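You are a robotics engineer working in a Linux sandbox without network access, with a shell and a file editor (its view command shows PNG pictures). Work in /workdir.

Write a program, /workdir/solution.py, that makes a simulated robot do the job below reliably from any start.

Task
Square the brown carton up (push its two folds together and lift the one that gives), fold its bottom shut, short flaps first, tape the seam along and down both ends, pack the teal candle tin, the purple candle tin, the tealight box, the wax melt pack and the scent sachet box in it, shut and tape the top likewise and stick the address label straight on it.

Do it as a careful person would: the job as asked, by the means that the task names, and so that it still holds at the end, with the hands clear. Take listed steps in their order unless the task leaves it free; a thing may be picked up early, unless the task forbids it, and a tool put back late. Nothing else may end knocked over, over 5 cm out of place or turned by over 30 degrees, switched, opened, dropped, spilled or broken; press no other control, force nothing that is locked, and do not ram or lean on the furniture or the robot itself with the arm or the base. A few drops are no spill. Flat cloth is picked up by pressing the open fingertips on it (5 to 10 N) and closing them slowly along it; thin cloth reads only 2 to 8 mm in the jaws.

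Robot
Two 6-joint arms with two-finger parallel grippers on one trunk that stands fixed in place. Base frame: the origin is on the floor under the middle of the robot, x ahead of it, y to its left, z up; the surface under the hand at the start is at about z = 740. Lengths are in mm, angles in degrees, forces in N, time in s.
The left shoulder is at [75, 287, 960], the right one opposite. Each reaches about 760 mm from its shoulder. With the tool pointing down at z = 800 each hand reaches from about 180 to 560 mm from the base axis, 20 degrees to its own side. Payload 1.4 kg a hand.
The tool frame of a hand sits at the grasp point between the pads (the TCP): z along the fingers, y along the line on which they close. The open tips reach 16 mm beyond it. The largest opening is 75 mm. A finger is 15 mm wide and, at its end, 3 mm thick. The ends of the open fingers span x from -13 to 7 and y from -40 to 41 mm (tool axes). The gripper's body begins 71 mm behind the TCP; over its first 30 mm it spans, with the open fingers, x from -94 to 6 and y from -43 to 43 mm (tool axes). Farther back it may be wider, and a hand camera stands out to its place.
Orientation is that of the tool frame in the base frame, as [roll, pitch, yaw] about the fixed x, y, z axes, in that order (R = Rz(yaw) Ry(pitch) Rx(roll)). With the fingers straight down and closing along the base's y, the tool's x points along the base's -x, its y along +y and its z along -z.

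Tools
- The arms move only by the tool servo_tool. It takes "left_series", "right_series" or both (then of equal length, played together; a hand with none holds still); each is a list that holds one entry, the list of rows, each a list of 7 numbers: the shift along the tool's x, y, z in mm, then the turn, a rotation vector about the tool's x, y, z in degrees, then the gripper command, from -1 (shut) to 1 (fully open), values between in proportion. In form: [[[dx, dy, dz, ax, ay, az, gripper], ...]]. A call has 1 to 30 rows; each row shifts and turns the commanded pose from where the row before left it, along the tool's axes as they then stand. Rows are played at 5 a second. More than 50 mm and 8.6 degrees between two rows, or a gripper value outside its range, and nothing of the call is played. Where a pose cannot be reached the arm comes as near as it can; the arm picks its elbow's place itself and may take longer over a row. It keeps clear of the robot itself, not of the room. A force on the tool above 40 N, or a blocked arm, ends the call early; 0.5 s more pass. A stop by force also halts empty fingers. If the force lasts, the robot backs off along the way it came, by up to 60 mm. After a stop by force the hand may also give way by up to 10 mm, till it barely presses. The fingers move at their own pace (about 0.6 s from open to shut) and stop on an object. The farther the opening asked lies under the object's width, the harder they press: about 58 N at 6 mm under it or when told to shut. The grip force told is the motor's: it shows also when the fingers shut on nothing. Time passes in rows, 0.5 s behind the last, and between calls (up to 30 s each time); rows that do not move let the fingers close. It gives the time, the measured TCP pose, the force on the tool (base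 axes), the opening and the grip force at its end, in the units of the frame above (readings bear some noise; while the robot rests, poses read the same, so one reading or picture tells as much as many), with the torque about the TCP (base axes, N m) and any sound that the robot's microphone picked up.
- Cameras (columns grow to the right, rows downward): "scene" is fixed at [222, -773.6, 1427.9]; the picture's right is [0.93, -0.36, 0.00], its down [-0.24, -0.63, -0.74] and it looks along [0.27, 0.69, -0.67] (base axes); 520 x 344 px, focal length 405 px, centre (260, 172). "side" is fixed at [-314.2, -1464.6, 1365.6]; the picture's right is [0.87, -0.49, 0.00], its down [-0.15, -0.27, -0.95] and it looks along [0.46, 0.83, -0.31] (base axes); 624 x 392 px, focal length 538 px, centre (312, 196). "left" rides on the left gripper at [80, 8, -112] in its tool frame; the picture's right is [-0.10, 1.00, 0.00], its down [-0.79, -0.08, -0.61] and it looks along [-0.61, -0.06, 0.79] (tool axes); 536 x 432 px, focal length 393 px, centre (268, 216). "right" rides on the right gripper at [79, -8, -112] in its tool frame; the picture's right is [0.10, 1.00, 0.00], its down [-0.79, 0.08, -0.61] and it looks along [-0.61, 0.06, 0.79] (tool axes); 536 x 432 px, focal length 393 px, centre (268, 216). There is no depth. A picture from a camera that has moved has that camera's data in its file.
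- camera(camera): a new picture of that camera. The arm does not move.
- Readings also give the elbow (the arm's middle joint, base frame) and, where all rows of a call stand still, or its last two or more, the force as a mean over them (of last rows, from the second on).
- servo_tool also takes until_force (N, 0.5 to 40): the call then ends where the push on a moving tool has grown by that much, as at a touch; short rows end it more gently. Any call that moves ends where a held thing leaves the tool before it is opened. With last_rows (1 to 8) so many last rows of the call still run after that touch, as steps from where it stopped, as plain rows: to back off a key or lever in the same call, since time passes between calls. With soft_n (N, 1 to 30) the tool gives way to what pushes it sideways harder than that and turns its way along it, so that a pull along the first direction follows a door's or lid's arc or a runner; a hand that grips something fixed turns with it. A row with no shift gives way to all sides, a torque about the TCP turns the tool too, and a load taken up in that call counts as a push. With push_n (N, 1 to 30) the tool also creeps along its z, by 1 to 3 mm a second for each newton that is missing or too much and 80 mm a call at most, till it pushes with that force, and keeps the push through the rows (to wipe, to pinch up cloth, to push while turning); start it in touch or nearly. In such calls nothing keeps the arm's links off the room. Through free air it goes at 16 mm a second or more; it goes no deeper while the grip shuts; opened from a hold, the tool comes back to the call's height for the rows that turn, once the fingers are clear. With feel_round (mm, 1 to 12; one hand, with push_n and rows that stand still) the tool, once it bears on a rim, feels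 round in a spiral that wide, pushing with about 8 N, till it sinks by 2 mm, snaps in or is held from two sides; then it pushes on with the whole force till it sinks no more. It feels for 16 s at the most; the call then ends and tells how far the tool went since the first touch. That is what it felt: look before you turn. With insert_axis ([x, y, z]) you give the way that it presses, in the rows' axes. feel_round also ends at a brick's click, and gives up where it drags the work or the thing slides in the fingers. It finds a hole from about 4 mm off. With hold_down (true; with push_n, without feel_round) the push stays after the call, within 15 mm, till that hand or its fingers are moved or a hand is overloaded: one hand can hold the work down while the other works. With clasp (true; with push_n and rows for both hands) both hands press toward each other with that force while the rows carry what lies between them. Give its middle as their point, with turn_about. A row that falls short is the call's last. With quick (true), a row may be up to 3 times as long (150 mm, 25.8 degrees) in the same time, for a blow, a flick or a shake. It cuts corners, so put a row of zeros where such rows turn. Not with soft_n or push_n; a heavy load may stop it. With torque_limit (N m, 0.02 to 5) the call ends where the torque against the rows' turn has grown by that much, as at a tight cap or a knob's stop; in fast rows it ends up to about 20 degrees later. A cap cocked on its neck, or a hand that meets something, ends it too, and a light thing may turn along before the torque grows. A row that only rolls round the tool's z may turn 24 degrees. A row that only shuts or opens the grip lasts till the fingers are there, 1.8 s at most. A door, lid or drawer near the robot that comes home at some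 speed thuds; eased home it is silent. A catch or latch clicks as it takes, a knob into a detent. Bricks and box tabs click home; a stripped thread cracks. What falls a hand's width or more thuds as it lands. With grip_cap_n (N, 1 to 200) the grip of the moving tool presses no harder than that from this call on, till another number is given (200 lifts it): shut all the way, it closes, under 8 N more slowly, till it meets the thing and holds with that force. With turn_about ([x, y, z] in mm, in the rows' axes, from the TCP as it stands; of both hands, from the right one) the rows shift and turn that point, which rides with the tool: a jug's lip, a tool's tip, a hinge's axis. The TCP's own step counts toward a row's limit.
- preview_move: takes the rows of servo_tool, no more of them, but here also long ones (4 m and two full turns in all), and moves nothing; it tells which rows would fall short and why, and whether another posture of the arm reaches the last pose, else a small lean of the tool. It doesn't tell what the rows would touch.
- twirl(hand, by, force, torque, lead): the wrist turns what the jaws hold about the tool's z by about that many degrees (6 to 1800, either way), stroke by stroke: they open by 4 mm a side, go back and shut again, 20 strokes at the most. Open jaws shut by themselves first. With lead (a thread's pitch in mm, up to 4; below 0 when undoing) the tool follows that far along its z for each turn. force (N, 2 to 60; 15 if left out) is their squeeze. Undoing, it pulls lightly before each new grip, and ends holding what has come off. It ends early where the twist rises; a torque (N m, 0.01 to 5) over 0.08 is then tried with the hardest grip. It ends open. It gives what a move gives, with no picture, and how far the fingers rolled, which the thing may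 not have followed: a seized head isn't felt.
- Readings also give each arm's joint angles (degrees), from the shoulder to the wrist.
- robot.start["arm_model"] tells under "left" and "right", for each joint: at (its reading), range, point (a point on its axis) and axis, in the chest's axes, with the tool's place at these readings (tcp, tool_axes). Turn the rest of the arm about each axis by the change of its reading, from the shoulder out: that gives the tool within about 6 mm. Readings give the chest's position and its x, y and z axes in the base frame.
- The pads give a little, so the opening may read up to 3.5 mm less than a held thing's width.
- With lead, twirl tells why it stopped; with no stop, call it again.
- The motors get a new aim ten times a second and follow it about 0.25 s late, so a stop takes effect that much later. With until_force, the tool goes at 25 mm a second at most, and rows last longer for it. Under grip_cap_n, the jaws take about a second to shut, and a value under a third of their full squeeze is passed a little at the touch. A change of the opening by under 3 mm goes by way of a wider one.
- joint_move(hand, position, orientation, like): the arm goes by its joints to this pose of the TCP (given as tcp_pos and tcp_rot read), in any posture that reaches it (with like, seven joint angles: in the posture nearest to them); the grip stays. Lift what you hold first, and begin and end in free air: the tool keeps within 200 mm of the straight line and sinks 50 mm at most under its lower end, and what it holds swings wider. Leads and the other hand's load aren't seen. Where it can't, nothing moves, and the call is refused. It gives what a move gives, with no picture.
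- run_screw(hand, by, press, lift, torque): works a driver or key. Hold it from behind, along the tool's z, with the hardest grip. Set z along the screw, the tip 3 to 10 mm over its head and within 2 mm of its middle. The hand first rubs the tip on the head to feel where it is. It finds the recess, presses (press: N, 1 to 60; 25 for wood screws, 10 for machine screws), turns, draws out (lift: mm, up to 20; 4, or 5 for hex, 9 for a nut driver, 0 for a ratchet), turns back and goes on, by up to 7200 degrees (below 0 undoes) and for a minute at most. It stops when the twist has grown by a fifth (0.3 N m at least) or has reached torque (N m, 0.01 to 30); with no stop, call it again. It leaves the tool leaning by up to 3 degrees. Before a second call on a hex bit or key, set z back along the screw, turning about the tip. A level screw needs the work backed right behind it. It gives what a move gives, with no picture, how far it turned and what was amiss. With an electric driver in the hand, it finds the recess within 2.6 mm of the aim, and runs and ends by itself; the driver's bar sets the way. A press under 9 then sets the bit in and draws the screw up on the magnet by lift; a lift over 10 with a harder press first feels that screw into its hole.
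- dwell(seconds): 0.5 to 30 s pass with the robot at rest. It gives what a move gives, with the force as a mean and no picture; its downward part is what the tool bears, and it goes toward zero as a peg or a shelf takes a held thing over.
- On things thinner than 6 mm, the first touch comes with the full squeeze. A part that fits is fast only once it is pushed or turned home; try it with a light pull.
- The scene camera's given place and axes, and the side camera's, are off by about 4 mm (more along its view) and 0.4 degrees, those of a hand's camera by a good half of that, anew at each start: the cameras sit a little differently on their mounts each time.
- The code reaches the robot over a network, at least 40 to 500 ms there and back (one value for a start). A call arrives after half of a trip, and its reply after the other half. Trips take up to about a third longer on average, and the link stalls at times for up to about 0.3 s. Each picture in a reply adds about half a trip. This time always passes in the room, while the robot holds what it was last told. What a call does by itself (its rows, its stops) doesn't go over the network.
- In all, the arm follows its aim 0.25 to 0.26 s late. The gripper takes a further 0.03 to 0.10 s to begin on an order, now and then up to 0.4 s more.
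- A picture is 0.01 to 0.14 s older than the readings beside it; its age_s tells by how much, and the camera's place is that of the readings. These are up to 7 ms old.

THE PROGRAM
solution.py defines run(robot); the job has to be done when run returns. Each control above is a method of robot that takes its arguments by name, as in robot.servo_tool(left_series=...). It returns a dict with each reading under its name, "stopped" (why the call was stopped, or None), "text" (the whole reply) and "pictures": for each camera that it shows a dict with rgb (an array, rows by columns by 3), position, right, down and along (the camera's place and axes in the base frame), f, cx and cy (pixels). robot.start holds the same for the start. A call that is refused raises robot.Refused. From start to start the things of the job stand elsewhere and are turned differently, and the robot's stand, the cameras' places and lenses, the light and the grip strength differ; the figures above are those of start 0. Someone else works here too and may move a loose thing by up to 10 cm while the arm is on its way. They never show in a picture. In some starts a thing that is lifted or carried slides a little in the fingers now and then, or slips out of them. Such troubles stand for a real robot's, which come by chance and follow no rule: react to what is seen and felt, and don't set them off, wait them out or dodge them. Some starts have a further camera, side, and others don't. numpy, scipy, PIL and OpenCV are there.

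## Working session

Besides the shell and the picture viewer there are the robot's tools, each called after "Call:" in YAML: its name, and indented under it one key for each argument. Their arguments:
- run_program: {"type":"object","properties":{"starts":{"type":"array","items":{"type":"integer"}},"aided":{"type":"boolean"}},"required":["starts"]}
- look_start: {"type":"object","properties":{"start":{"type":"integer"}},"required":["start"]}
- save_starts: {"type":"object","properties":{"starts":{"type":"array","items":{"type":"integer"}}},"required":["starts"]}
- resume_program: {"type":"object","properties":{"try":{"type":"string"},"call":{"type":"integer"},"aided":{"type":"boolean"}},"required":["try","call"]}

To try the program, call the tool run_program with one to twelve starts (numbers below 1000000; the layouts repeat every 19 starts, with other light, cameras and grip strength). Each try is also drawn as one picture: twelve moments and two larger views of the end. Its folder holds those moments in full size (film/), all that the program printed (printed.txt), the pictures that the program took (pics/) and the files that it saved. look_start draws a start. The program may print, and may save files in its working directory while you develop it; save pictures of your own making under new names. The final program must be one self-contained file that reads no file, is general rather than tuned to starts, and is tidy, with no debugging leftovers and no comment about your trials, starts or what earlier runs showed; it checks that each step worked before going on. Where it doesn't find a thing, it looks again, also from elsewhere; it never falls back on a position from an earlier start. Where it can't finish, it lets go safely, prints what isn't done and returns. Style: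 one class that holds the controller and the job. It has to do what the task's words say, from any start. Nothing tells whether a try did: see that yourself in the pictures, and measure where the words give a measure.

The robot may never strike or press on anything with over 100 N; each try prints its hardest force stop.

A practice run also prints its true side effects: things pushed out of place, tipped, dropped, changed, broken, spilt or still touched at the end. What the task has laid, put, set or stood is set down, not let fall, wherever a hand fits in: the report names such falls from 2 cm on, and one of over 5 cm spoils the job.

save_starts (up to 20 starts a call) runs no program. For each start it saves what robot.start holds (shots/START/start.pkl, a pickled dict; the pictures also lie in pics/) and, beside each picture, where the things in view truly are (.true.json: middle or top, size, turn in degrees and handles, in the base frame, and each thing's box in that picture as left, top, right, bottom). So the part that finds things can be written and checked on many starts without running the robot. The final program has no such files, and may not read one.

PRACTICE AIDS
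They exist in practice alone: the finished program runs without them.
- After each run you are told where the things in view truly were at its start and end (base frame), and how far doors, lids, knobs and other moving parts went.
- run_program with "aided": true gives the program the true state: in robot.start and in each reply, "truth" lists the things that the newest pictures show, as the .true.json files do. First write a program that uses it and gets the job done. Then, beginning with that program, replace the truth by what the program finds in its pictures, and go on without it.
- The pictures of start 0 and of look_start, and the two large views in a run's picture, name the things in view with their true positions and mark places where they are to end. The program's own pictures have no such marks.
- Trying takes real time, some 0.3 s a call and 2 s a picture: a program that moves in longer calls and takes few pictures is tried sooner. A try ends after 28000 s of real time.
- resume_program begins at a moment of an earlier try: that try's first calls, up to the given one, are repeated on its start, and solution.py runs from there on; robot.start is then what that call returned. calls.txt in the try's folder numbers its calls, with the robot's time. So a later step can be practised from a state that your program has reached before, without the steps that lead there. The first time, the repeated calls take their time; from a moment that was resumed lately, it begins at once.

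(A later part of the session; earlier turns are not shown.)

```bash
cd /workdir; wc -l src/*.py aid.py; cat src/a_head.py
```

```text
   314 src/a_head.py
   280 src/a_sight.py
   290 src/b_motion.py
   211 src/c_survey.py
   179 src/d_goods.py
   304 src/e_square.py
   274 src/f_carton.py
    58 src/h_job.py
   137 aid.py
  2047 total
"""Squares a flat carton, shuts and tapes its bottom, packs it, shuts and tapes its top and labels it.

Lengths are in mm, angles in degrees and forces in N, in the robot's base frame.
A pose is a pair (position, rotation matrix).
"""
from types import SimpleNamespace

import cv2
import numpy as np
from scipy import ndimage
from scipy.optimize import least_squares, minimize
from scipy.spatial.transform import Rotation

HANDS = ('left', 'right')
SIDE = {'left': 1, 'right': -1}
OTHER = {'left': 'right', 'right': 'left'}
TABLE = 740.0
UP = np.array([0.0, 0.0, 1.0])

# The arms
JOINT_LOW = np.array([-148, -88, 14, -88, 2, -118.0])
JOINT_HIGH = np.array([173, 118, 160, 88, 178, 118.0])
STIFFNESS = np.array([340, 370, 350, 17, 13, 10.0])      # N m / rad
LEVER = np.array([7, 7, 6, 4, 3, 2.0])                   # about how far a degree moves the hand
ARM_GAP = 12.0                                           # the arms let each other come no nearer
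BODY = [((35, 0, 835), (125, 435, 25)), ((-50, 0, 1300), (30, 30, 450)),     # boxes: centre and half size
        ((60, 300, 900), (45, 45, 50)), ((60, -300, 900), (45, 45, 50))]
ARM_SPREAD = [0.4, 0.8, 1.0, 2, 2, 3, 0.6, 0.6, 1.5, 2, 2, 2]     # how far joints and tool are apt to be off
SCENE_SPREAD = [0.4, 0.4, 0.4, 4, 4, 8]
FLANGE = np.array([[0, 0, 1.0], [0, 1, 0], [-1, 0, 0]])
DOWN = np.diag([-1.0, 1, -1])
TIP = 16.0                                               # fingertips beyond the TCP
OPEN = 75.0
CAMERA = np.array([80.0, 0, -112])                       # a hand's camera, in tool axes
SIGHT = np.array([-0.47, 0, 0.88])                       # and the line of sight that is freest of the fingers

# Balls that fill a hand, in tool axes: x, y, z, radius. A finger's y counts from its pad.
FINGER = np.array([[-3, 1, 11, 5], [-5, 2, 0, 6], [-6, 3, -14, 7], [-21, 2, -14, 6],
                   [-6, 6, -30, 9], [-27, 5, -30, 9], [-45, 4, -37, 6], [-7, 12, -53, 13],
                   [-33, 12, -53, 13], [-60, 11, -55, 11], [-85, 10, -60, 10.0]])
PALM = np.array([[x, y, -80, 12] for x in (-83, -57, -31, -6) for y in (-33, 0, 33)]
                + [[-44, 0, z, 30] for z in (-110, -140, -170)]
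                + [[x, 0, -123, 7] for x in (10, 35, 60)] + [[92, 0, -120, 19.0]])
BEHIND = 42                                              # the last balls of a hull, behind the fingers' ends

# How the left and the right hand may stand when their fingertips push: yaw, pitch and roll
STANCES = [(-110, -20, 90), (-25, 10, 60), (-60, -15, 50), (-90, 0, 110), (-25, 10, 60), (-50, 15, 60)]

# The carton: half its length and width between the creases, a wall's height and a flap's length
HALF_LONG, HALF_WIDE, WALL, FLAP, CARD = 106.8, 76.7, 101.0, 76.0, 3.0
FLAT_LONG = 362.0
# Its forms: the span across it, the height of its walls and how far the long flaps on top of them are folded
TUBE, UPENDED, LYING, UPRIGHT = (253, 153, 90), (153, 177, 0), (180, 153, 90), (153, 104, 0)

# The tape gun, in its own axes (x from handle to nose, z off its side plate)
ROLLER = np.array([138, -52, 0.0])
GUN_GRIP = np.array([-42.0, -17, 0])
GUN_CENTRE = np.array([15.0, -5, 0])
GUN_HEIGHT = 29.0                                        # of its axes, when it lies on the table
GUN_WEIGHT = 3.5
GUN_BALLS = np.array([[*spot, z, 22.0] for z in (-8, 8) for spot in
                      ((73, 8), (54, 41), (16, 41), (-3, 8), (16, -25), (54, -25), (100, -25), (138, -45))]
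                     + [[x, -17, 0, 18] for x in (-45, -75, -105, -140)])
# The way of its roller once the tape holds the flaps: along the seam, over the creases, and the gun's lean
TAPING = np.array([(50, 14, 12), (0, 14, 35), (-45, 14, 58), (-85, 14, 68), (-125, 0, 68), (-120, -75, 68),
                   (-120, -75, 30)])

# Hue, saturation and brightness, where the table is grey with a brightness of 1
COLOURS = {'teal': ((160, 190), (0.28, 1), (0.15, 9)), 'purple': ((260, 325), (0.17, 1), (0.12, 9)),
           'yellow': ((35, 56), (0.42, 1), (0.25, 9)), 'pink': ((-18, 15), (0.14, 0.5), (0.45, 9)),
           'green': ((95, 152), (0.12, 0.6), (0.3, 9)), 'red': ((-10, 14), (0.36, 1), (0.2, 9)),
           'brown': ((21, 37), (0.26, 1), (0.2, 9)), 'tape': ((18, 35), (0.56, 1), (0.2, 9)),
           'white': ((0, 360), (0, 0.2), (1.2, 9)), 'black': ((0, 360), (0, 0.35), (0, 0.62))}
GLOSSY = ('teal', 'purple')


class Failed(Exception):
    """A step could not be done."""


class Slipped(Exception):
    """What a hand should hold is not in it."""


def turn(axis, angle):
    """Rotation matrices about the x (0), y (1) or z (2) axis."""
    angle = np.radians(np.asarray(angle, float))
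    i, j = (axis + 1) % 3, (axis + 2) % 3
    matrix = np.zeros(angle.shape + (3, 3))
    matrix[..., axis, axis] = 1
    matrix[..., i, i] = matrix[..., j, j] = np.cos(angle)
    matrix[..., j, i] = np.sin(angle)
    matrix[..., i, j] = -np.sin(angle)
    return matrix


def rx(angle):
    return turn(0, angle)


def ry(angle):
    return turn(1, angle)


def rz(angle):
    return turn(2, angle)


def vec(*values):
    return np.array(values, float)


def sin(angle):
    return np.sin(np.radians(angle))


def cos(angle):
    return np.cos(np.radians(angle))


def wrap(angle, period=360.0):
    return (angle + period / 2) % period - period / 2


def capped(vector, length):
    return vector * length / max(length, np.linalg.norm(vector))


def points(x, y, z):
    return np.stack(np.broadcast_arrays(x, y, z), -1).astype(float)


def within(place, x, y, z):
    """Points on or over the table, given in the axes of a place: x, y and yaw."""
    return points(place[0] + x * cos(place[2]) - y * sin(place[2]),
                  place[1] + x * sin(place[2]) + y * cos(place[2]), TABLE + z)


def area(xs, ys, z):
    """The x, y and z of points that fill a rectangle."""
    x, y = np.meshgrid(*[np.linspace(*ends, int(np.ptp(ends) / 30) + 2) for ends in (xs, ys)])
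    return np.array([x.ravel(), y.ravel(), np.full(x.size, z)])


def filled(rows, count):
    """Rows of numbers with count steps from each to the next."""
    rows = np.array(rows, float)
    stops = np.linspace(0, len(rows) - 1, (len(rows) - 1) * count + 1)
    return np.array([np.interp(stops, np.arange(len(rows)), column) for column in rows.T]).T


def grid(liked, ranges):
    """A liked place, followed by places that fill the ranges of x, y and yaw."""
    places = np.array(np.meshgrid(*[np.linspace(*ends, 9) for ends in ranges])).reshape(3, -1).T
    return np.vstack([np.clip(liked, *np.transpose(ranges)), places])


def heading(vector):
    return np.degrees(np.arctan2(vector[..., 1], vector[..., 0]))


def tool(yaw, pitch=0.0, roll=0.0):
    """The tool pointing down; pitch leans the fingers toward the heading yaw, roll to its left."""
    return rz(yaw) @ ry(-np.asarray(pitch, float)) @ rx(roll) @ DOWN


def at_tip(point, rot):
    """The pose that has its fingertips at this point."""
    return point - TIP * rot[..., 2], rot


def shifted(pose, offset):
    return pose[0] + offset, pose[1]


def spelled(make, numbers):
    """For each hand, the list of poses that a maker of paths gives for these numbers."""
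    return {hand: list(zip(pos[0], np.broadcast_to(rot[0], pos[0].shape + (3,))))
            for hand, (pos, rot) in make(*numbers[:, None, None]).items()}


def blend(start, end, share):
    step = Rotation.from_matrix(start[1].T @ end[1]).as_rotvec()
    return start[0] + (end[0] - start[0]) * share, start[1] @ Rotation.from_rotvec(step * share).as_matrix()


def apart(first, second):
    """The distance and the angle between two poses."""
    return (np.linalg.norm(first[0] - second[0]),
            np.degrees(Rotation.from_matrix(first[1].T @ second[1]).magnitude()))


def forward(hand, joints):
    """The tool's pose, and the places of shoulder, elbow, the two wrist joints and the wrist's motor."""
    joints = np.asarray(joints, float)
    side = SIDE[hand]
    rot = rz(-side * joints[..., 0])
    shoulder = vec(60, 300 * side, 960) + rot @ vec(20, 0, 0)
    rot = rot @ ry(joints[..., 1])
    elbow = shoulder + rot @ vec(0, 0, 264)
    rot = rot @ ry(joints[..., 2] - 90)
    wrist = elbow + rot @ vec(245, 0, 60)
    rot = rot @ ry(joints[..., 3])
    knuckle = wrist + rot @ vec(74, 0, 0)
    motor = knuckle + rot @ vec(0, 0, 60)
    rot = rot @ rz(side * (joints[..., 4] - 90)) @ rx(-side * joints[..., 5])
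    return (knuckle + rot @ vec(166.3, 0, -44), rot @ FLANGE), (shoulder, elbow, wrist, knuckle, motor)


def inverse(hand, pose):
    """The joint angles of a pose or of many; nan where the arm is too short."""
    pos, rot = pose
    side = SIDE[hand]
    knuckle = pos - 166.3 * rot[..., 2] - 44 * rot[..., 0] - vec(60, 300 * side, 960)
    swing = heading(knuckle)
    rest = rz(-swing) @ rot @ FLANGE.T
    yaw = np.degrees(np.arcsin(np.clip(rest[..., 1, 0], -1, 1)))
    pitch = wrap(np.degrees(np.arctan2(-rest[..., 2, 0], rest[..., 0, 0])) - 90) + 90
    rest = np.swapaxes(ry(pitch) @ rz(yaw), -1, -2) @ rest
    roll = np.degrees(np.arctan2(rest[..., 2, 1], rest[..., 1, 1]))
    out = np.hypot(knuckle[..., 0], knuckle[..., 1]) - 20 - 74 * cos(pitch)
    rise = knuckle[..., 2] + 74 * sin(pitch)
    forearm = np.hypot(245, 60)
    with np.errstate(invalid='ignore'):
        bend = np.arccos((out ** 2 + rise ** 2 - 264 ** 2 - forearm ** 2) / (2 * 264 * forearm))
    lift = np.degrees(np.arctan2(out, rise) - np.arctan2(forearm * np.sin(bend), 264 + forearm * np.cos(bend)))
    elbow = np.degrees(bend + np.arctan2(60, 245))
    return np.stack([-side * swing, lift, elbow, pitch - lift - elbow + 90, 90 + side * yaw, -side * roll], -1)


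def slack(joints):
    """How far the nearest joint is from its end; a nearly stretched elbow counts by the reach that is left."""
    reach = 250 * (1 - cos((joints[..., 2] - JOINT_LOW[2]) / 2)) - 2
    return np.nan_to_num(np.minimum(np.minimum(joints - JOINT_LOW, JOINT_HIGH - joints).min(-1), reach), nan=-99.0)


def stretch(hand, pose):
    """About how far a pose has the wrist from the shoulder."""
    return np.linalg.norm(pose[0] - pose[1] @ vec(44, 0, 230) - vec(60, 300 * SIDE[hand], 960), axis=-1)


def levers(hand, joints, point):
    """How far a point that rides with the tool moves with each joint, in m / rad."""
    (pos, rot), _ = forward(hand, joints + np.degrees(1e-4) * np.eye(7, 6))
    moved = pos + rot @ (rot[6].T @ (point - pos[6]))
    return (moved[:6] - point) / 0.1


def loaded(hand, pose, *loads):
    """The aim at which the soft arm rests at this pose while it exerts the (point, force) loads."""
    joints = inverse(hand, pose)
    if slack(joints) < -20:
        return pose
    torque = sum(levers(hand, joints, point) @ force for point, force in loads)
    return forward(hand, np.clip(joints + np.degrees(torque / STIFFNESS), JOINT_LOW + 1, JOINT_HIGH - 1))[0]


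def tip_of(pose):
    return pose[0] + TIP * pose[1][..., 2]


def pushing(hand, pose, force):
    """The aim for pushing with the fingertips."""
    return loaded(hand, pose, (tip_of(pose), force))


def hull(hand, joints, width=0.0, held=None):
    """Centres and radii of the balls that fill an arm, its hand and what that holds."""
    (pos, rot), (shoulder, elbow, wrist, knuckle, motor) = forward(hand, joints)
    finger = FINGER + vec(0, width / 2, 0, 0)
    fingers = np.stack([finger, finger * vec(1, -1, 1, 1)], 1).reshape(-1, 4)
    balls = np.vstack(([] if held is None else [held]) + [fingers, PALM])
    centres = pos[..., None, :] + balls[:, :3] @ np.swapaxes(rot, -1, -2)
    links = [motor, (knuckle + wrist) / 2] + [wrist + (elbow - wrist) * k / 5 for k in range(6)]
    links += [(elbow + shoulder) / 2]
    return (np.float32(np.concatenate([centres, np.stack(links, -2)], -2)),
            np.float32(np.concatenate([balls[:, 3], [34, 36] + [38] * 7])))


def block(centre, rot, half):
    """A box that the hands keep clear of; centre and rot may differ from moment to moment."""
    return np.float32(centre)[..., None, :], np.float32(rot), np.float32(half)


def clearance(centres, radii, blocks):
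    """The least distance between balls and boxes."""
    least = np.full(centres.shape[:-2], 999.0)
    for centre, rot, half in blocks:
        x, y, z = np.moveaxis(np.abs((centres - centre) @ rot) - half, -1, 0)
        distance = np.sqrt(np.maximum(x, 0) ** 2 + np.maximum(y, 0) ** 2 + np.maximum(z, 0) ** 2)
        distance += np.minimum(np.maximum(np.maximum(x, y), z), 0)
        least = np.minimum(least, (distance - radii).min(-1))
    return least


def spacing(first, second):
    """The least distance between two hulls."""
    (a, ra), (b, rb) = first, second
    square = (a ** 2).sum(-1)[..., None] + (b ** 2).sum(-1)[..., None, :] - 2 * a @ np.swapaxes(b, -1, -2)
    return (np.sqrt(np.maximum(square, 0)) - ra[:, None] - rb).min((-1, -2))


def standing_blocks(place, top, short=0.0, long=0.0):
    """The walls of a standing carton and its upper flaps, which are folded in by these angles."""
    blocks = []
    for side, out, half, angle, drop in ((0, HALF_LONG, HALF_WIDE, short, 4), (90, HALF_WIDE, HALF_LONG, long, 0)):
        for outward, folded in zip(rz([place[2] + side + 180, place[2] + side]),
                                   angle if isinstance(angle, tuple) else (angle, angle)):
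            foot = within(place, 0, 0, 0) + out * outward[:, 0]
            height = top - drop
            flap = outward @ ry(-np.asarray(folded))
            blocks += [block(foot + UP * height / 2, outward, (2, half, height / 2)),
                       block(foot + UP * height + flap[..., 2] * FLAP / 2, flap, (2, half, FLAP / 2))]
    return blocks
```

```bash
cd /workdir; cat src/b_motion.py
```

```text
def gun_rotation(trail, lean):
    """The gun nose down, its nose leaning by this much toward the heading that it leaves the tape at."""
    return rz(trail) @ rx(90) @ rz(np.asarray(lean, float) - 90)


class Packer:
    """The controller and the job."""

    def __init__(self, robot):
        self.robot = robot
        self.state = robot.start
        self.error = {'left': np.zeros(12), 'right': np.zeros(12), 'scene': np.zeros(6)}
        self.command = {hand: self.reading(hand) for hand in HANDS}
        self.aim = dict(self.command)
        self.sag = {hand: np.zeros(3) for hand in HANDS}
        self.weight = dict.fromkeys(HANDS)
        self.grip = {hand: OPEN if self.width(hand) > OPEN - 5 else 0.0 for hand in HANDS}
        self.held = dict.fromkeys(HANDS)
        self.holding = set()
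        self.empty = dict.fromkeys(HANDS, 5.0)
        self.grey = {}
        self.places = {}
        self.shapes = dict(SHAPES)
        self.random = np.random.default_rng(1)
        self.blocks = {'table': [block((500, 0, TABLE - 50), np.eye(3), (700, 1200, 50))],
                       'robot': [block(centre, np.eye(3), half) for centre, half in BODY]}

    # Readings

    def reading(self, hand):
        rot = Rotation.from_euler('xyz', self.state[hand + '_tcp_rot'], degrees=True).as_matrix()
        return vec(*self.state[hand + '_tcp_pos']), rot

    def pose(self, hand):
        return true_pose(hand, self.reading(hand), self.error[hand])

    def lag(self, hand):
        return tip_of(self.aim[hand]) - self.tip(hand)

    def tip(self, hand):
        return tip_of(self.pose(hand))

    def width(self, hand):
        return self.state[hand + '_grip_width']

    def joints(self, hand):
        return inverse(hand, self.pose(hand))

    def told(self, hand, joints):
        """What an arm's joints read in a posture; the robot keeps to its limits by these."""
        error = self.error[hand]
        return inverse(hand, corrected(forward(hand, joints)[0], -error[6:])) - error[:6]

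    def slack(self, hand, joints):
        """How far the nearest joint is from its end, or the hand's camera from its own upper arm."""
        (pos, rot), (shoulder, elbow, *_) = forward(hand, np.nan_to_num(joints))
        gaps = [np.linalg.norm(pos + rot @ CAMERA - shoulder - share * (elbow - shoulder), axis=-1)
                for share in (0, 0.25, 0.5)]
        return np.minimum(slack(self.told(hand, joints)), (np.min(gaps, 0) - 70) / 3)

    def force(self, hand):
        return vec(*self.state.get(hand + '_mean force', self.state[hand + '_wrist_force']))

    def effort(self, hand):
        """The push of the fingertips, told from how far they stay behind their aim."""
        lever = levers(hand, self.joints(hand), self.tip(hand))
        give = 1000 * lever.T @ (lever / STIFFNESS[:, None])
        return np.linalg.solve(give, self.lag(hand))

    # Motion

    def order(self, hand, aim):
        """What to tell a soft arm so that it comes to rest at its aim."""
        if self.weight[hand] is not None:
            aim = loaded(hand, aim, (aim[0] + aim[1] @ self.weight[hand], GUN_WEIGHT * UP))
        return read_pose(hand, (aim[0] + self.sag[hand], aim[1]), self.error[hand])

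    def play(self, paths, step=40.0, rest=0, **options):
        """Moves the hands together through their lists of aims. Returns why they stopped short, or None."""
        dense = {hand: [self.command[hand]] for hand in paths}
        for goals in zip(*paths.values()):
            goals = [self.order(hand, goal) for hand, goal in zip(paths, goals)]
            gaps = np.array([apart(dense[hand][-1], goal) for hand, goal in zip(paths, goals)])
            count = max(1, int(np.ceil((gaps / (step, min(8.0, step / 3))).max())))
            for hand, goal in zip(paths, goals):
                start = dense[hand][-1]
                dense[hand] += [blend(start, goal, (k + 1) / count) for k in range(count)]
        self.aim.update({hand: path[-1] for hand, path in paths.items()})
        rows = {}
        for hand, poses in dense.items():
            poses += poses[-1:] * rest
            rows[hand] = [[*(a[1].T @ (b[0] - a[0])).tolist(),
                           *Rotation.from_matrix(a[1].T @ b[1]).as_rotvec(degrees=True).tolist(),
                           float(2 * self.grip[hand] / OPEN - 1)] for a, b in zip(poses, poses[1:])]
        count = len(next(iter(rows.values())))
        for first in range(0, count, 30):
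            self.state = self.robot.servo_tool(
                **{hand + '_series': [rows[hand][first:first + 30]] for hand in rows}, **options)
            self.command.update({hand: dense[hand][min(first + 30, count)] for hand in paths})
            short = [hand for hand in paths if any(key.startswith(hand + ' hand out') for key in self.state)]
            for hand in HANDS if self.state['stopped'] else short:
                self.command[hand] = self.reading(hand)
            if self.state['stopped'] or short:
                self.aim.update({hand: self.pose(hand) for hand in (HANDS if self.state['stopped'] else paths)})
            if any(self.held[hand] is not None and self.width(hand) < self.empty[hand] for hand in HANDS):
                raise Slipped
            if self.state['stopped'] or short:
                return self.state['stopped'] or 'out of reach'
        return None

    def move(self, hand, *poses, **options):
        return self.play({hand: poses}, **options)

    def shift(self, hand, offset, **options):
        return self.move(hand, shifted(self.aim[hand], offset), **options)

    def follow(self, paths, limit, tries=3):
        """Leads fingertips along poses against what resists them, with up to this force. Returns their lag."""
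        for goals in zip(*paths.values()):
            for _ in range(tries):
                self.play({hand: [pushing(hand, goal, capped(self.effort(hand), limit))]
                           for hand, goal in zip(paths, goals)}, step=10)
                lag = max(np.linalg.norm(tip_of(goal) - self.tip(hand)) for hand, goal in zip(paths, goals))
                if lag < 5:
                    break
        return lag

    def feel(self, steps, count, give):
        """Moves hands by their steps until their fingertips stay behind by give. Returns where they met something."""
        lags = {hand: [] for hand in steps}
        met = {}
        for _ in range(count):
            moving = [hand for hand in steps if hand not in met]
            stopped = self.play({hand: [shifted(self.aim[hand], steps[hand])] for hand in moving})
            for hand in moving:
                way = steps[hand] / np.linalg.norm(steps[hand])
                lags[hand].append(self.lag(hand) @ way)
                behind = lags[hand][-1] - min(lags[hand])
                if stopped or behind > give:
                    met[hand] = self.tip(hand) - 0.45 * behind * way
                    self.sag[hand] += np.clip(min(lags[hand]), -3, 3) * way
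                elif behind < 1.5:
                    self.sag[hand] += 0.7 * (self.lag(hand) - lags[hand][-1] * way)
            if len(met) == len(steps):
                return met
        return None

    def wait(self, seconds):
        self.state = self.robot.dwell(seconds=seconds)

    def set_grip(self, hand, width, **options):
        self.grip[hand] = width
        self.move(hand, self.aim[hand], **options)

    def obstacles(self, *ignored):
        return [item for name, items in self.blocks.items() if name not in ignored for item in items]

    def hull(self, hand, joints, width=None):
        return hull(hand, joints, self.grip[hand] if width is None else width, self.held[hand])

    def gap(self, postures, width=None):
        """How much nearer the arms may come from these postures; an arm that has none stays as it is."""
        hulls = [self.hull(hand, self.told(hand, postures[hand]), width) if hand in postures
                 else self.hull(hand, self.told(hand, self.joints(hand))) for hand in HANDS]
        return np.nan_to_num(spacing(*hulls)) - ARM_GAP

    def room(self, hand, joints):
        """For each posture, how far the arm stays from things, from the other arm and from its joints' ends."""
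        return np.fmin.reduce([clearance(*self.hull(hand, joints), self.obstacles()), 4 * self.slack(hand, joints),
                               self.gap({hand: joints})])

    def route(self, hand, start, goal):
        """Joint postures that lead from start to goal clear of everything."""
        def line(first, second):
            count = int(np.abs((second - first) * LEVER).sum() / 15) + 2
            return first + (second - first) * np.linspace(0, 1, count)[:, None]

        def free(first, second):
            path = line(first, second)
            needed = np.minimum.reduce([np.full(len(path), wanted)] + [
                have - 2 + 0.15 * np.abs((path - end) * LEVER).sum(-1) for end, have in ends])
            return (self.room(hand, path) >= needed).all()

        ends = [(end, self.room(hand, end)) for end in (start, goal)]
        for wanted in (30.0, 15.0, 6.0):
            if free(start, goal):
                return line(start, goal)
            trees = [[[start]], [[goal]]]
            for attempt in range(250):
                grown, other = trees[attempt % 2], trees[1 - attempt % 2]
                branch = grown[self.random.integers(len(grown))]
                pos, rot = forward(hand, branch[-1])[0]
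                node = inverse(hand, (pos + self.random.normal((0, 0, 50), 50), rot))
                if slack(node) < 3 or attempt % 3 == 2:
                    node = branch[-1] + self.random.normal(0, (15, 12, 12, 25, 25, 30))
                if not free(branch[-1], node):
                    continue
                grown.append(branch + [node])
                for twig in sorted(other, key=lambda twig: np.abs((twig[-1] - node) * LEVER).sum())[:2]:
                    if free(node, twig[-1]):
                        nodes = (branch + [node] + twig[::-1])[::1 if attempt % 2 == 0 else -1]
                        path = []
                        while len(nodes) > 1:
                            far = next(k for k in range(len(nodes) - 1, 0, -1)
                                       if k == 1 or free(nodes[0], nodes[k]))
                            path.append(line(nodes[0], nodes[far]))
                            nodes = nodes[far:]
                        return np.vstack(path)
        raise Failed(f'the {hand} hand finds no free way')

    def travel(self, hand, goal, step=40.0):
        """Takes a hand through free air to a pose."""
        target = inverse(hand, goal)
        if self.slack(hand, target) < 0:
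            raise Failed(f'the {hand} hand cannot reach where it has to go')
        for _ in range(3):
            start = inverse(hand, self.aim[hand])
            path = self.route(hand, start if slack(start) > 0 else self.joints(hand), target)
            poses = [self.aim[hand]]
            dense = list(zip(*forward(hand, path)[0]))
            for pose, following in zip(dense, dense[1:]):
                distance, angle = apart(poses[-1], following)
                if distance > step or angle > min(8.0, step / 3):
                    poses.append(pose)
            if not self.move(hand, *poses[1:], goal, step=step):
                self.sag[hand] = capped(self.sag[hand] + self.lag(hand), 10)
                return
        raise Failed(f'the {hand} hand was stopped on its way')

    def rate(self, paths, solid, touched, width):
        """Marks for alternative paths, given for each hand as poses [alternative, moment].

        A mark of 1 means room enough; below 0 something is in the way. There are marks for the joints' ends,
        for the blocks and for the other arm. The fingers' ends may meet the touched blocks.
        """
        joints = {hand: inverse(hand, path) for hand, path in paths.items()}
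        marks = [np.fmax(self.slack(hand, joints[hand]) / 12, -2 - stretch(hand, paths[hand]) / 200).min(-1)
                 for hand in paths]
        reach = np.min(marks, 0)
        able = reach > -1.5
        joints = {hand: angles[able] for hand, angles in joints.items()}
        rooms = [np.minimum(clearance(centres, radii, solid) / 15,
                            clearance(centres[..., -BEHIND:, :], radii[-BEHIND:], touched) / 10)
                 for centres, radii in (self.hull(hand, angles, width) for hand, angles in joints.items())]
        if len(self.holding | set(paths)) == 2:
            rooms.append(self.gap(joints, width) / 15)
        for room in rooms:
            marks.append(reach.copy())
            marks[-1][able] = room.min(-1)
        return np.minimum(marks, 1)

    def plan(self, make, ranges, solid, touched=(), width=None):
        """Searches for the numbers with which make gives the paths that have the most room.

        Each range is (lowest, liked, highest). Returns the numbers and their lowest mark.
        """
        low, liked, high = np.array(ranges, float).T
        numbers = np.vstack([liked, self.random.triangular(low, liked, high, (400, len(low)))])
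        elite, scores = np.zeros((0, len(low))), np.zeros((0, 2))
        for attempt in range(14):
            marks = self.rate(make(*numbers.T[..., None]), solid, touched, width)
            cost = (((numbers - liked) / (high - low)) ** 2).sum(-1)
            scores = np.vstack([scores, np.stack([marks.min(0) + 0.3 * marks.sum(0) - cost, marks.min(0)], -1)])
            order = np.argsort(-scores[:, 0])[:24]
            elite, scores = np.vstack([elite, numbers])[order], scores[order]
            if attempt >= 3 and scores[0, 1] > 0.9:
                break
            first, second, third = elite[self.random.integers(len(elite), size=(3, 90))]
            numbers = first + 0.5 * (second - third) + self.random.normal(0, 0.02, first.shape) * (high - low)
            numbers = np.clip(numbers, low, high)
        return elite[0], scores[0, 1]

    def gather(self, poses, width=0.0):
        """Takes one hand or both through free air to their poses."""
        for hand in poses:
            self.grip[hand] = width
        for hand in set(HANDS) - set(poses) - self.holding:
            self.park(hand)
        for hand in sorted(poses, key=lambda hand: -self.room(hand, inverse(hand, poses[hand]))):
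            self.travel(hand, poses[hand])

    def settle(self, hand, goal, **options):
        """Moves a hand to a pose in free air and makes up for what it stays short of it."""
        self.move(hand, goal, **options)
        for _ in range(2):
            if np.linalg.norm(self.lag(hand)) > 1.5:
                self.sag[hand] = capped(self.sag[hand] + self.lag(hand), 12)
                self.move(hand, goal)
```

```bash
cd /workdir; cat src/f_carton.py src/h_job.py
```

```text
    # Flaps

    def folding(self, short, starts, ends, radii, asides):
        """Takes the free hands to two opposite flaps. Returns their paths for folding them and for letting them go.

        For the left and the right flap there are the angles from and to which it goes and the finger's distance
        from its crease. asides is the range for where along the creases the fingers push.
        """
        shares = np.concatenate([[0, 0], np.linspace(0, 1, 9), [0.8, 0.62, 0.45]])
        gaps = vec(35, 20, *[4] * 10, 12, 30)
        angles = np.array([start + (end - start) * shares for start, end in zip(starts, ends)])

        def make(aside, *stances):
            paths = {}
            for k, hand in enumerate(HANDS):
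                outward = rz(self.places[CARTON][2] + 90 * short + 90 * SIDE[hand])
                flap = outward @ ry(-angles[k])
                hinge = self.on_carton(0, 0, -4 * short) + outward[:, 0] * (HALF_LONG if short else HALF_WIDE)
                tips = hinge + radii[k] * flap[..., 2] + gaps[:, None] * flap[..., 0]
                tips[0] += (100 - radii[k]) * UP
                lean = outward @ ry(stances[6 + k] * (0.5 - shares) * (ends[k] > starts[k])) @ outward.T
                paths[hand] = at_tip(tips + SIDE[hand] * aside[..., None] * outward[:, 1],
                                     lean @ tool(*stances[3 * k:3 * k + 3]))
            return {hand: path for hand, path in paths.items() if hand not in self.holding}

        def touched():
            return standing_blocks(self.places[CARTON], self.top,
                                   *((tuple(angles), 0) if short else (90, tuple(angles[::-1]))))

        self.blocks[CARTON] = standing_blocks(self.places[CARTON], self.top,
                                              *((starts, 0) if short else (90, starts[::-1])))
        return spelled(make, self.approach(CARTON, make, [asides] + STANCES + [(-20, 0, 50)] * 2,
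                                           lambda: self.obstacles(CARTON), touched, 0))

    def fold(self, paths):
        """Folds flaps along their paths; a hand that holds the carton keeps it in its place."""
        still = {hand: [self.pose(hand)] * 8 for hand in self.holding}
        self.play({hand: path[1:3] for hand, path in paths.items()}, step=15)
        lag = self.follow({**still, **{hand: path[3:11] for hand, path in paths.items()}}, 14)
        self.log('held', round(lag))

    def keep_down(self, hand, path, force):
        """Presses on a folded flap, which also keeps the carton from sliding."""
        self.move(hand, pushing(hand, path[10], -force * UP), step=5)
        self.holding.add(hand)

    def let_go(self, paths):
        self.play({hand: path[10:] for hand, path in paths.items()}, step=10)
        self.holding -= set(paths)
        self.log('let go')

    def shut_short_flaps(self, packed):
        """Folds the short flaps far in and holds them for a while, so that they spring back to level.

        The goods stop the left one too early for that. Returns the paths of the hand that stays on it.
        """
        paths = self.folding(True, (0, 0), (135 if packed else 155, 155), (48, 48),
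                             (-45, -40, -35) if packed else (-45, 0, 45))
        self.fold(paths)
        self.wait(15)
        if not packed:
            return self.let_go(paths)
        self.keep_down('left', paths['left'], 12)
        self.let_go({'right': paths.pop('right')})
        return paths

    def shut_long_flaps(self, pinning):
        """Folds the near and then the far long flap, while the other hand holds the carton. They spring half open."""
        near = self.folding(False, (0, 0), (0, 90), (42, 62), (-45, 0, 45))
        self.fold(near)
        self.keep_down('right', near['right'], 13)
        self.let_go(pinning or {'left': near['left']})
        far = self.folding(False, (0, 90), (90, 90), (60, 60), (0, 55, 75))
        self.fold(far)
        self.wait(8)
        self.let_go({**near, **far})
        self.reshape((153, self.top, 50))

    # The tape gun

    def gun_pose(self, place, mount, height=0):
        """The pose in which a hand holds the gun that lies at a place.

        The mount tells where on the handle the hand grips, and its yaw and pitch against the gun.
        """
        along, yaw, pitch = mount
        return within(place, along, GUN_GRIP[1], GUN_HEIGHT + height), tool(place[2] + yaw, pitch)

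    def take_gun(self, mounts, goal=None):
        """Takes the gun with a mount from these ranges, so that it can be laid down at the goal."""
        def make(*mount):
            places = np.repeat([self.places[GUN], self.places[GUN] if goal is None else goal], 2, 0).T
            return {'right': self.gun_pose(places, mount, vec(70, 0, 0, 60))}

        self.mount = self.approach(GUN, make, mounts, lambda: self.obstacles('table', GUN),
                                   lambda: self.blocks['table'], 52, ['right'])
        self.settle('right', self.gun_pose(self.places[GUN], self.mount, 50))
        self.move('right', self.gun_pose(self.places[GUN], self.mount), step=15)
        self.set_grip('right', 0, rest=2, grip_cap_n=200)
        self.log('gun', self.width('right'))
        grip, rot = vec(self.mount[0], *GUN_GRIP[1:]), tool(*self.mount[1:])
        self.held['right'] = np.column_stack([(GUN_BALLS[:, :3] - grip) @ rot, GUN_BALLS[:, 3]])
        self.weight['right'] = (GUN_CENTRE - grip) @ rot
        del self.blocks[GUN]
        self.shift('right', 30 * UP, step=15)

    def lay_gun(self, place):
        """Lays the gun down at a place."""
        down = self.gun_pose(place, self.mount)
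        self.settle_over('right', down, 30)
        self.move('right', down, step=10)
        self.held['right'] = self.weight['right'] = None
        self.move('right', down)
        self.set_grip('right', 52)
        self.shift('right', 70 * UP, step=20)
        self.note(GUN, place)

    def move_gun(self, goal):
        self.take_gun([(-125, -42, -41), (-1, 0, 1), (-10, 5, 52)], goal)
        self.lay_gun(goal)

    def ready_gun(self):
        """Lays the gun so that the hand can take it in the grip that tapes."""
        places = grid((max(400, self.front + 70), -600, 34), [(350, 430), (-640, -570), (28, 40)])
        goal = self.free_place(GUN, area((-160, 165), (-70, 65), 25), places)
        if (np.abs(self.places[GUN] - goal) > (25, 25, 5)).any():
            self.move_gun(goal)

    def taping(self, along, height, lean, push=0, press=0):
        """The aim that has the gun's roller at this point of the seam, where it exerts these forces."""
        yaw = self.places[CARTON][2]
        rot = gun_rotation(yaw, lean) @ tool(*self.mount[1:])
        roller = self.on_carton(along, 0, height)
        pose = roller - rot @ self.roller, rot
        return loaded('right', pose, (roller, rz(yaw) @ vec(push, 0, -press))) if push or press else pose

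    def align_roller(self):
        """Finds with the left camera where the roller truly is, by the tape that runs round it."""
        self.roller = (ROLLER - GUN_GRIP) @ tool(*self.mount[1:])
        self.travel('right', self.taping(150, 25, 0))
        for _ in range(3):
            self.settle('right', self.taping(145, 20, 0))
            view = self.look('left')
            pos, rot = self.pose('right')
            spots = points(*np.meshgrid(np.arange(-35, 6, 5), -12, np.arange(-70, 71), indexing='ij'))[:, 0]
            spots = pos + (self.roller + spots @ tool(*self.mount[1:])) @ rot.T
            taped = np.nan_to_num(sample(view, coloured(view, 'tape'), spots), nan=0.4).mean(0)
            marks = np.convolve(taped, [-1] * 10 + [1] * 48 + [-1] * 10, 'same')
            off = marks.argmax() - 70.5
            self.log('roller', off, marks.max().round(1))
            if marks.max() < 15:
                raise Slipped
            self.roller += vec(0, 0, off) @ tool(*self.mount[1:])
            if abs(off) < 4:
                return

    def roll(self, *aim):
        """Leads the roller to an aim of taping and steers it back to the seam. Returns where it has got to."""
        if self.move('right', self.taping(*aim), step=8):
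            raise Failed('the tape gun was stopped')
        axes = rz(self.places[CARTON][2])
        pos, rot = self.pose('right')
        along, across, height = (pos + rot @ self.roller - self.on_carton(0, 0, 0)) @ axes
        self.sag['right'] -= 0.4 * np.clip(across, -5, 5) * axes[:, 1]
        self.log('roll', vec(*aim).round(1), vec(along, across, height).round(), self.force('right') @ axes, self.state.get('heard', '')[:8])
        return along, height

    def heard(self, sound):
        return sound in self.state.get('heard', '')

    def hold_flaps(self):
        """Presses both long flaps down with the left hand's open fingers."""
        def make(pitch, along):
            return {'left': at_tip(self.on_carton(along, 0, vec(75, 20, 3)), tool(self.places[CARTON][2], pitch))}

        numbers = self.approach(CARTON, make, [(37, 40, 43), (-65, -60, -50)], lambda: self.obstacles(CARTON),
                                lambda: [], OPEN)
        above, low, down = spelled(make, numbers)['left']
        self.settle('left', above)
        self.move('left', low, step=10)
        self.set_grip('left', 50)
        self.move('left', pushing('left', down, -6 * UP), pushing('left', down, -19 * UP), step=5)
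        self.holding.add('left')
        self.reshape((153, self.top, 90))
        self.find_seam()
        self.log('down')
        return down

    def find_seam(self):
        """Corrects the carton's place by the line that the left camera sees between the pressed flaps."""
        view = self.look('left')
        along, across = np.arange(-90, 91, 6), np.arange(-30, 30.1, 0.5)
        shade = sample(view, view.hsv[..., 2], self.on_carton(along[:, None], across, CARD))
        lines = np.minimum(np.nan_to_num(np.abs(shade / ndimage.median_filter(shade, (1, 21)) - 1)), 0.15)
        middles, slopes = np.meshgrid(np.arange(-20, 20.1, 0.5), np.arange(-0.1, 0.101, 0.005))
        columns = np.round(2 * (middles[..., None] + slopes[..., None] * along - across[0])).astype(int)
        marks = lines[np.arange(len(along)), columns].mean(-1)
        middle, slope = middles.flat[marks.argmax()], slopes.flat[marks.argmax()]
        self.log('seam', middle, np.degrees(slope).round(1), marks.max().round(3), np.median(marks).round(3))
        if marks.max() > 3 * np.median(marks):
            self.note(CARTON, vec(*self.on_carton(0, middle, 0)[:2], self.places[CARTON][2] + np.degrees(slope)))

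    def hold_aside(self, down):
        """Takes the left hand out of the gun's way, to press on the carton beside the seam."""
        path = [self.taping(*row) for row in filled(TAPING, 2)]

        def make(along, *stance):
            pos, rot = at_tip(self.on_carton(along, 60, 3 + np.zeros(len(path))), tool(*stance))
            return {'left': (pos, rot), 'right': tuple(np.array(parts) + 0 * like for parts, like
                                                       in zip(zip(*path), (pos, rot)))}

        numbers, _ = self.plan(make, [(-85, -20, 50), (-110, -35, 30), (0, 25, 60), (-75, -30, 10)],
                               self.obstacles(CARTON), self.blocks[CARTON], 0)
        aside = spelled(make, numbers)['left'][0]
        back = -rz(self.places[CARTON][2])[:, 0]
        self.move('left', down, shifted(down, 22 * UP + 5 * back), shifted(down, 42 * UP + 30 * back), step=10)
        self.gather({'left': shifted(aside, 30 * UP)})
        self.move('left', aside, pushing('left', aside, -18 * UP), step=8)
        return aside

    def tape_up(self):
        """Lays the tape up the right end and over its edge. Returns the height at which the roller runs on the top.

        The push is eased at the edge, where the soft arm would else shoot on over the top.
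        """
        self.settle('right', self.taping(145, -68, 0), step=15)
        self.roll(125, -68, 0, -1)
        wall = self.roll(120, -68, 0, -2.5)[0]
        for height in (-68, -44, -21):
            self.roll(wall - 3, height, 0, -5.5)
        for height in (-21, *range(-10, 35, 4)):
            along, level = self.roll(wall, height, 0, -2.3)
            if along < wall - 14:
                break
        level = self.roll(along, level, 3, 0, 6)[1]
        for lift in (0, 4, 8):
            along, height = self.roll(45, level + lift, 12, 0, 6.5)
            if along < 65:
                return height
        raise Failed('the tape gun did not get over the edge')

    def tape_down(self, level):
        """Lays the tape along the top and down the left end, and tilts the gun till its blade cuts it."""
        for along, _, lean in filled(TAPING[:4], 2)[1:]:
            level = self.roll(along, level, lean, 0, 6.5)[1]
        for along in range(-91, -135, -4):
            wall, height = self.roll(along, level, lean, 0, 6.5)
            if height < level - 14:
                break
        push = 5.5
        for height in np.linspace(height, level - 85, 4):
            wall = self.roll(wall, height, lean, push)[0]
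            push += 0.8 * (not self.heard('rip'))
        for lean in range(56, 15, -6):
            self.roll(wall, height, lean, push)
            if self.heard('snap'):
                break
        self.move('right', self.taping(wall - 30, height + 10, 45), step=12)

    def tape(self):
        """Tapes the seam and both its ends, while the left hand holds the carton."""
        down = self.hold_flaps()
        self.take_gun([(-43, -42, -41), (179, 180, 181), (-16, -15, -14)])
        self.align_roller()
        level = self.tape_up()
        self.holding.add('right')
        aside = self.hold_aside(down)
        self.tape_down(level)
        self.move('left', aside, shifted(aside, 40 * UP), step=15)
        self.holding.clear()
        self.log('taped')
        self.park('left')
        self.lay_gun(self.places[GUN])

    # The job

    def bring(self, goal, clasp):
        """Takes the carton to a place, unless it is there."""
        for _ in range(4):
            for hand in HANDS:
                self.park(hand)
            if not self.spot(CARTON, [self.look('scene')]):
                self.seek(CARTON)
            if (np.abs(self.places[CARTON] - goal) < (22, 22, 5)).all():
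                return
            self.shove(goal, clasp)
        raise Failed('the carton could not be brought to its place')

    def prepare(self):
        self.survey()
        self.gun_home = self.places[GUN]
        self.lay_out()
        self.log('layout', self.front, self.flat, self.work, self.places[CARTON], self.places[LABEL], self.places[GUN])

    def square_up(self):
        self.clear_zone()
        for hardest in (25, 31, 31, 37):
            self.bring(self.flat, (0, 3))
            if self.square(hardest):
                return
        raise Failed('the carton does not open')

    def upend(self):
        skew = self.turn_over(TUBE, UPENDED)
        for _ in range(4):
            if abs(skew) < 8:
                return
            self.true_up(skew)
            skew = self.inspect(UPENDED)[1]
        raise Failed('the carton does not stay square')

    def shut(self, packed):
        self.shut_long_flaps(self.shut_short_flaps(packed))

    def seal(self):
        self.ready_gun()
        self.bring(self.work, (0, 0.55 * self.top))
        self.tape()

    def right_way_up(self):
        self.turn_over((153, 177, 90), LYING)
        self.turn_over(LYING, UPRIGHT)

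    def work_through(self, first=0):
        steps = [('survey', self.prepare), ('square', self.square_up), ('upend', self.upend),
                 ('shut', lambda: self.shut(False)), ('tape', self.seal), ('upright', self.right_way_up),
                 *((name.split()[0], lambda name=name: self.pack(name)) for name in GOODS),
                 ('shut2', lambda: self.shut(True)), ('tape2', self.seal)]
        for name, step in steps[first:]:
            step()
            self.save(name)
```

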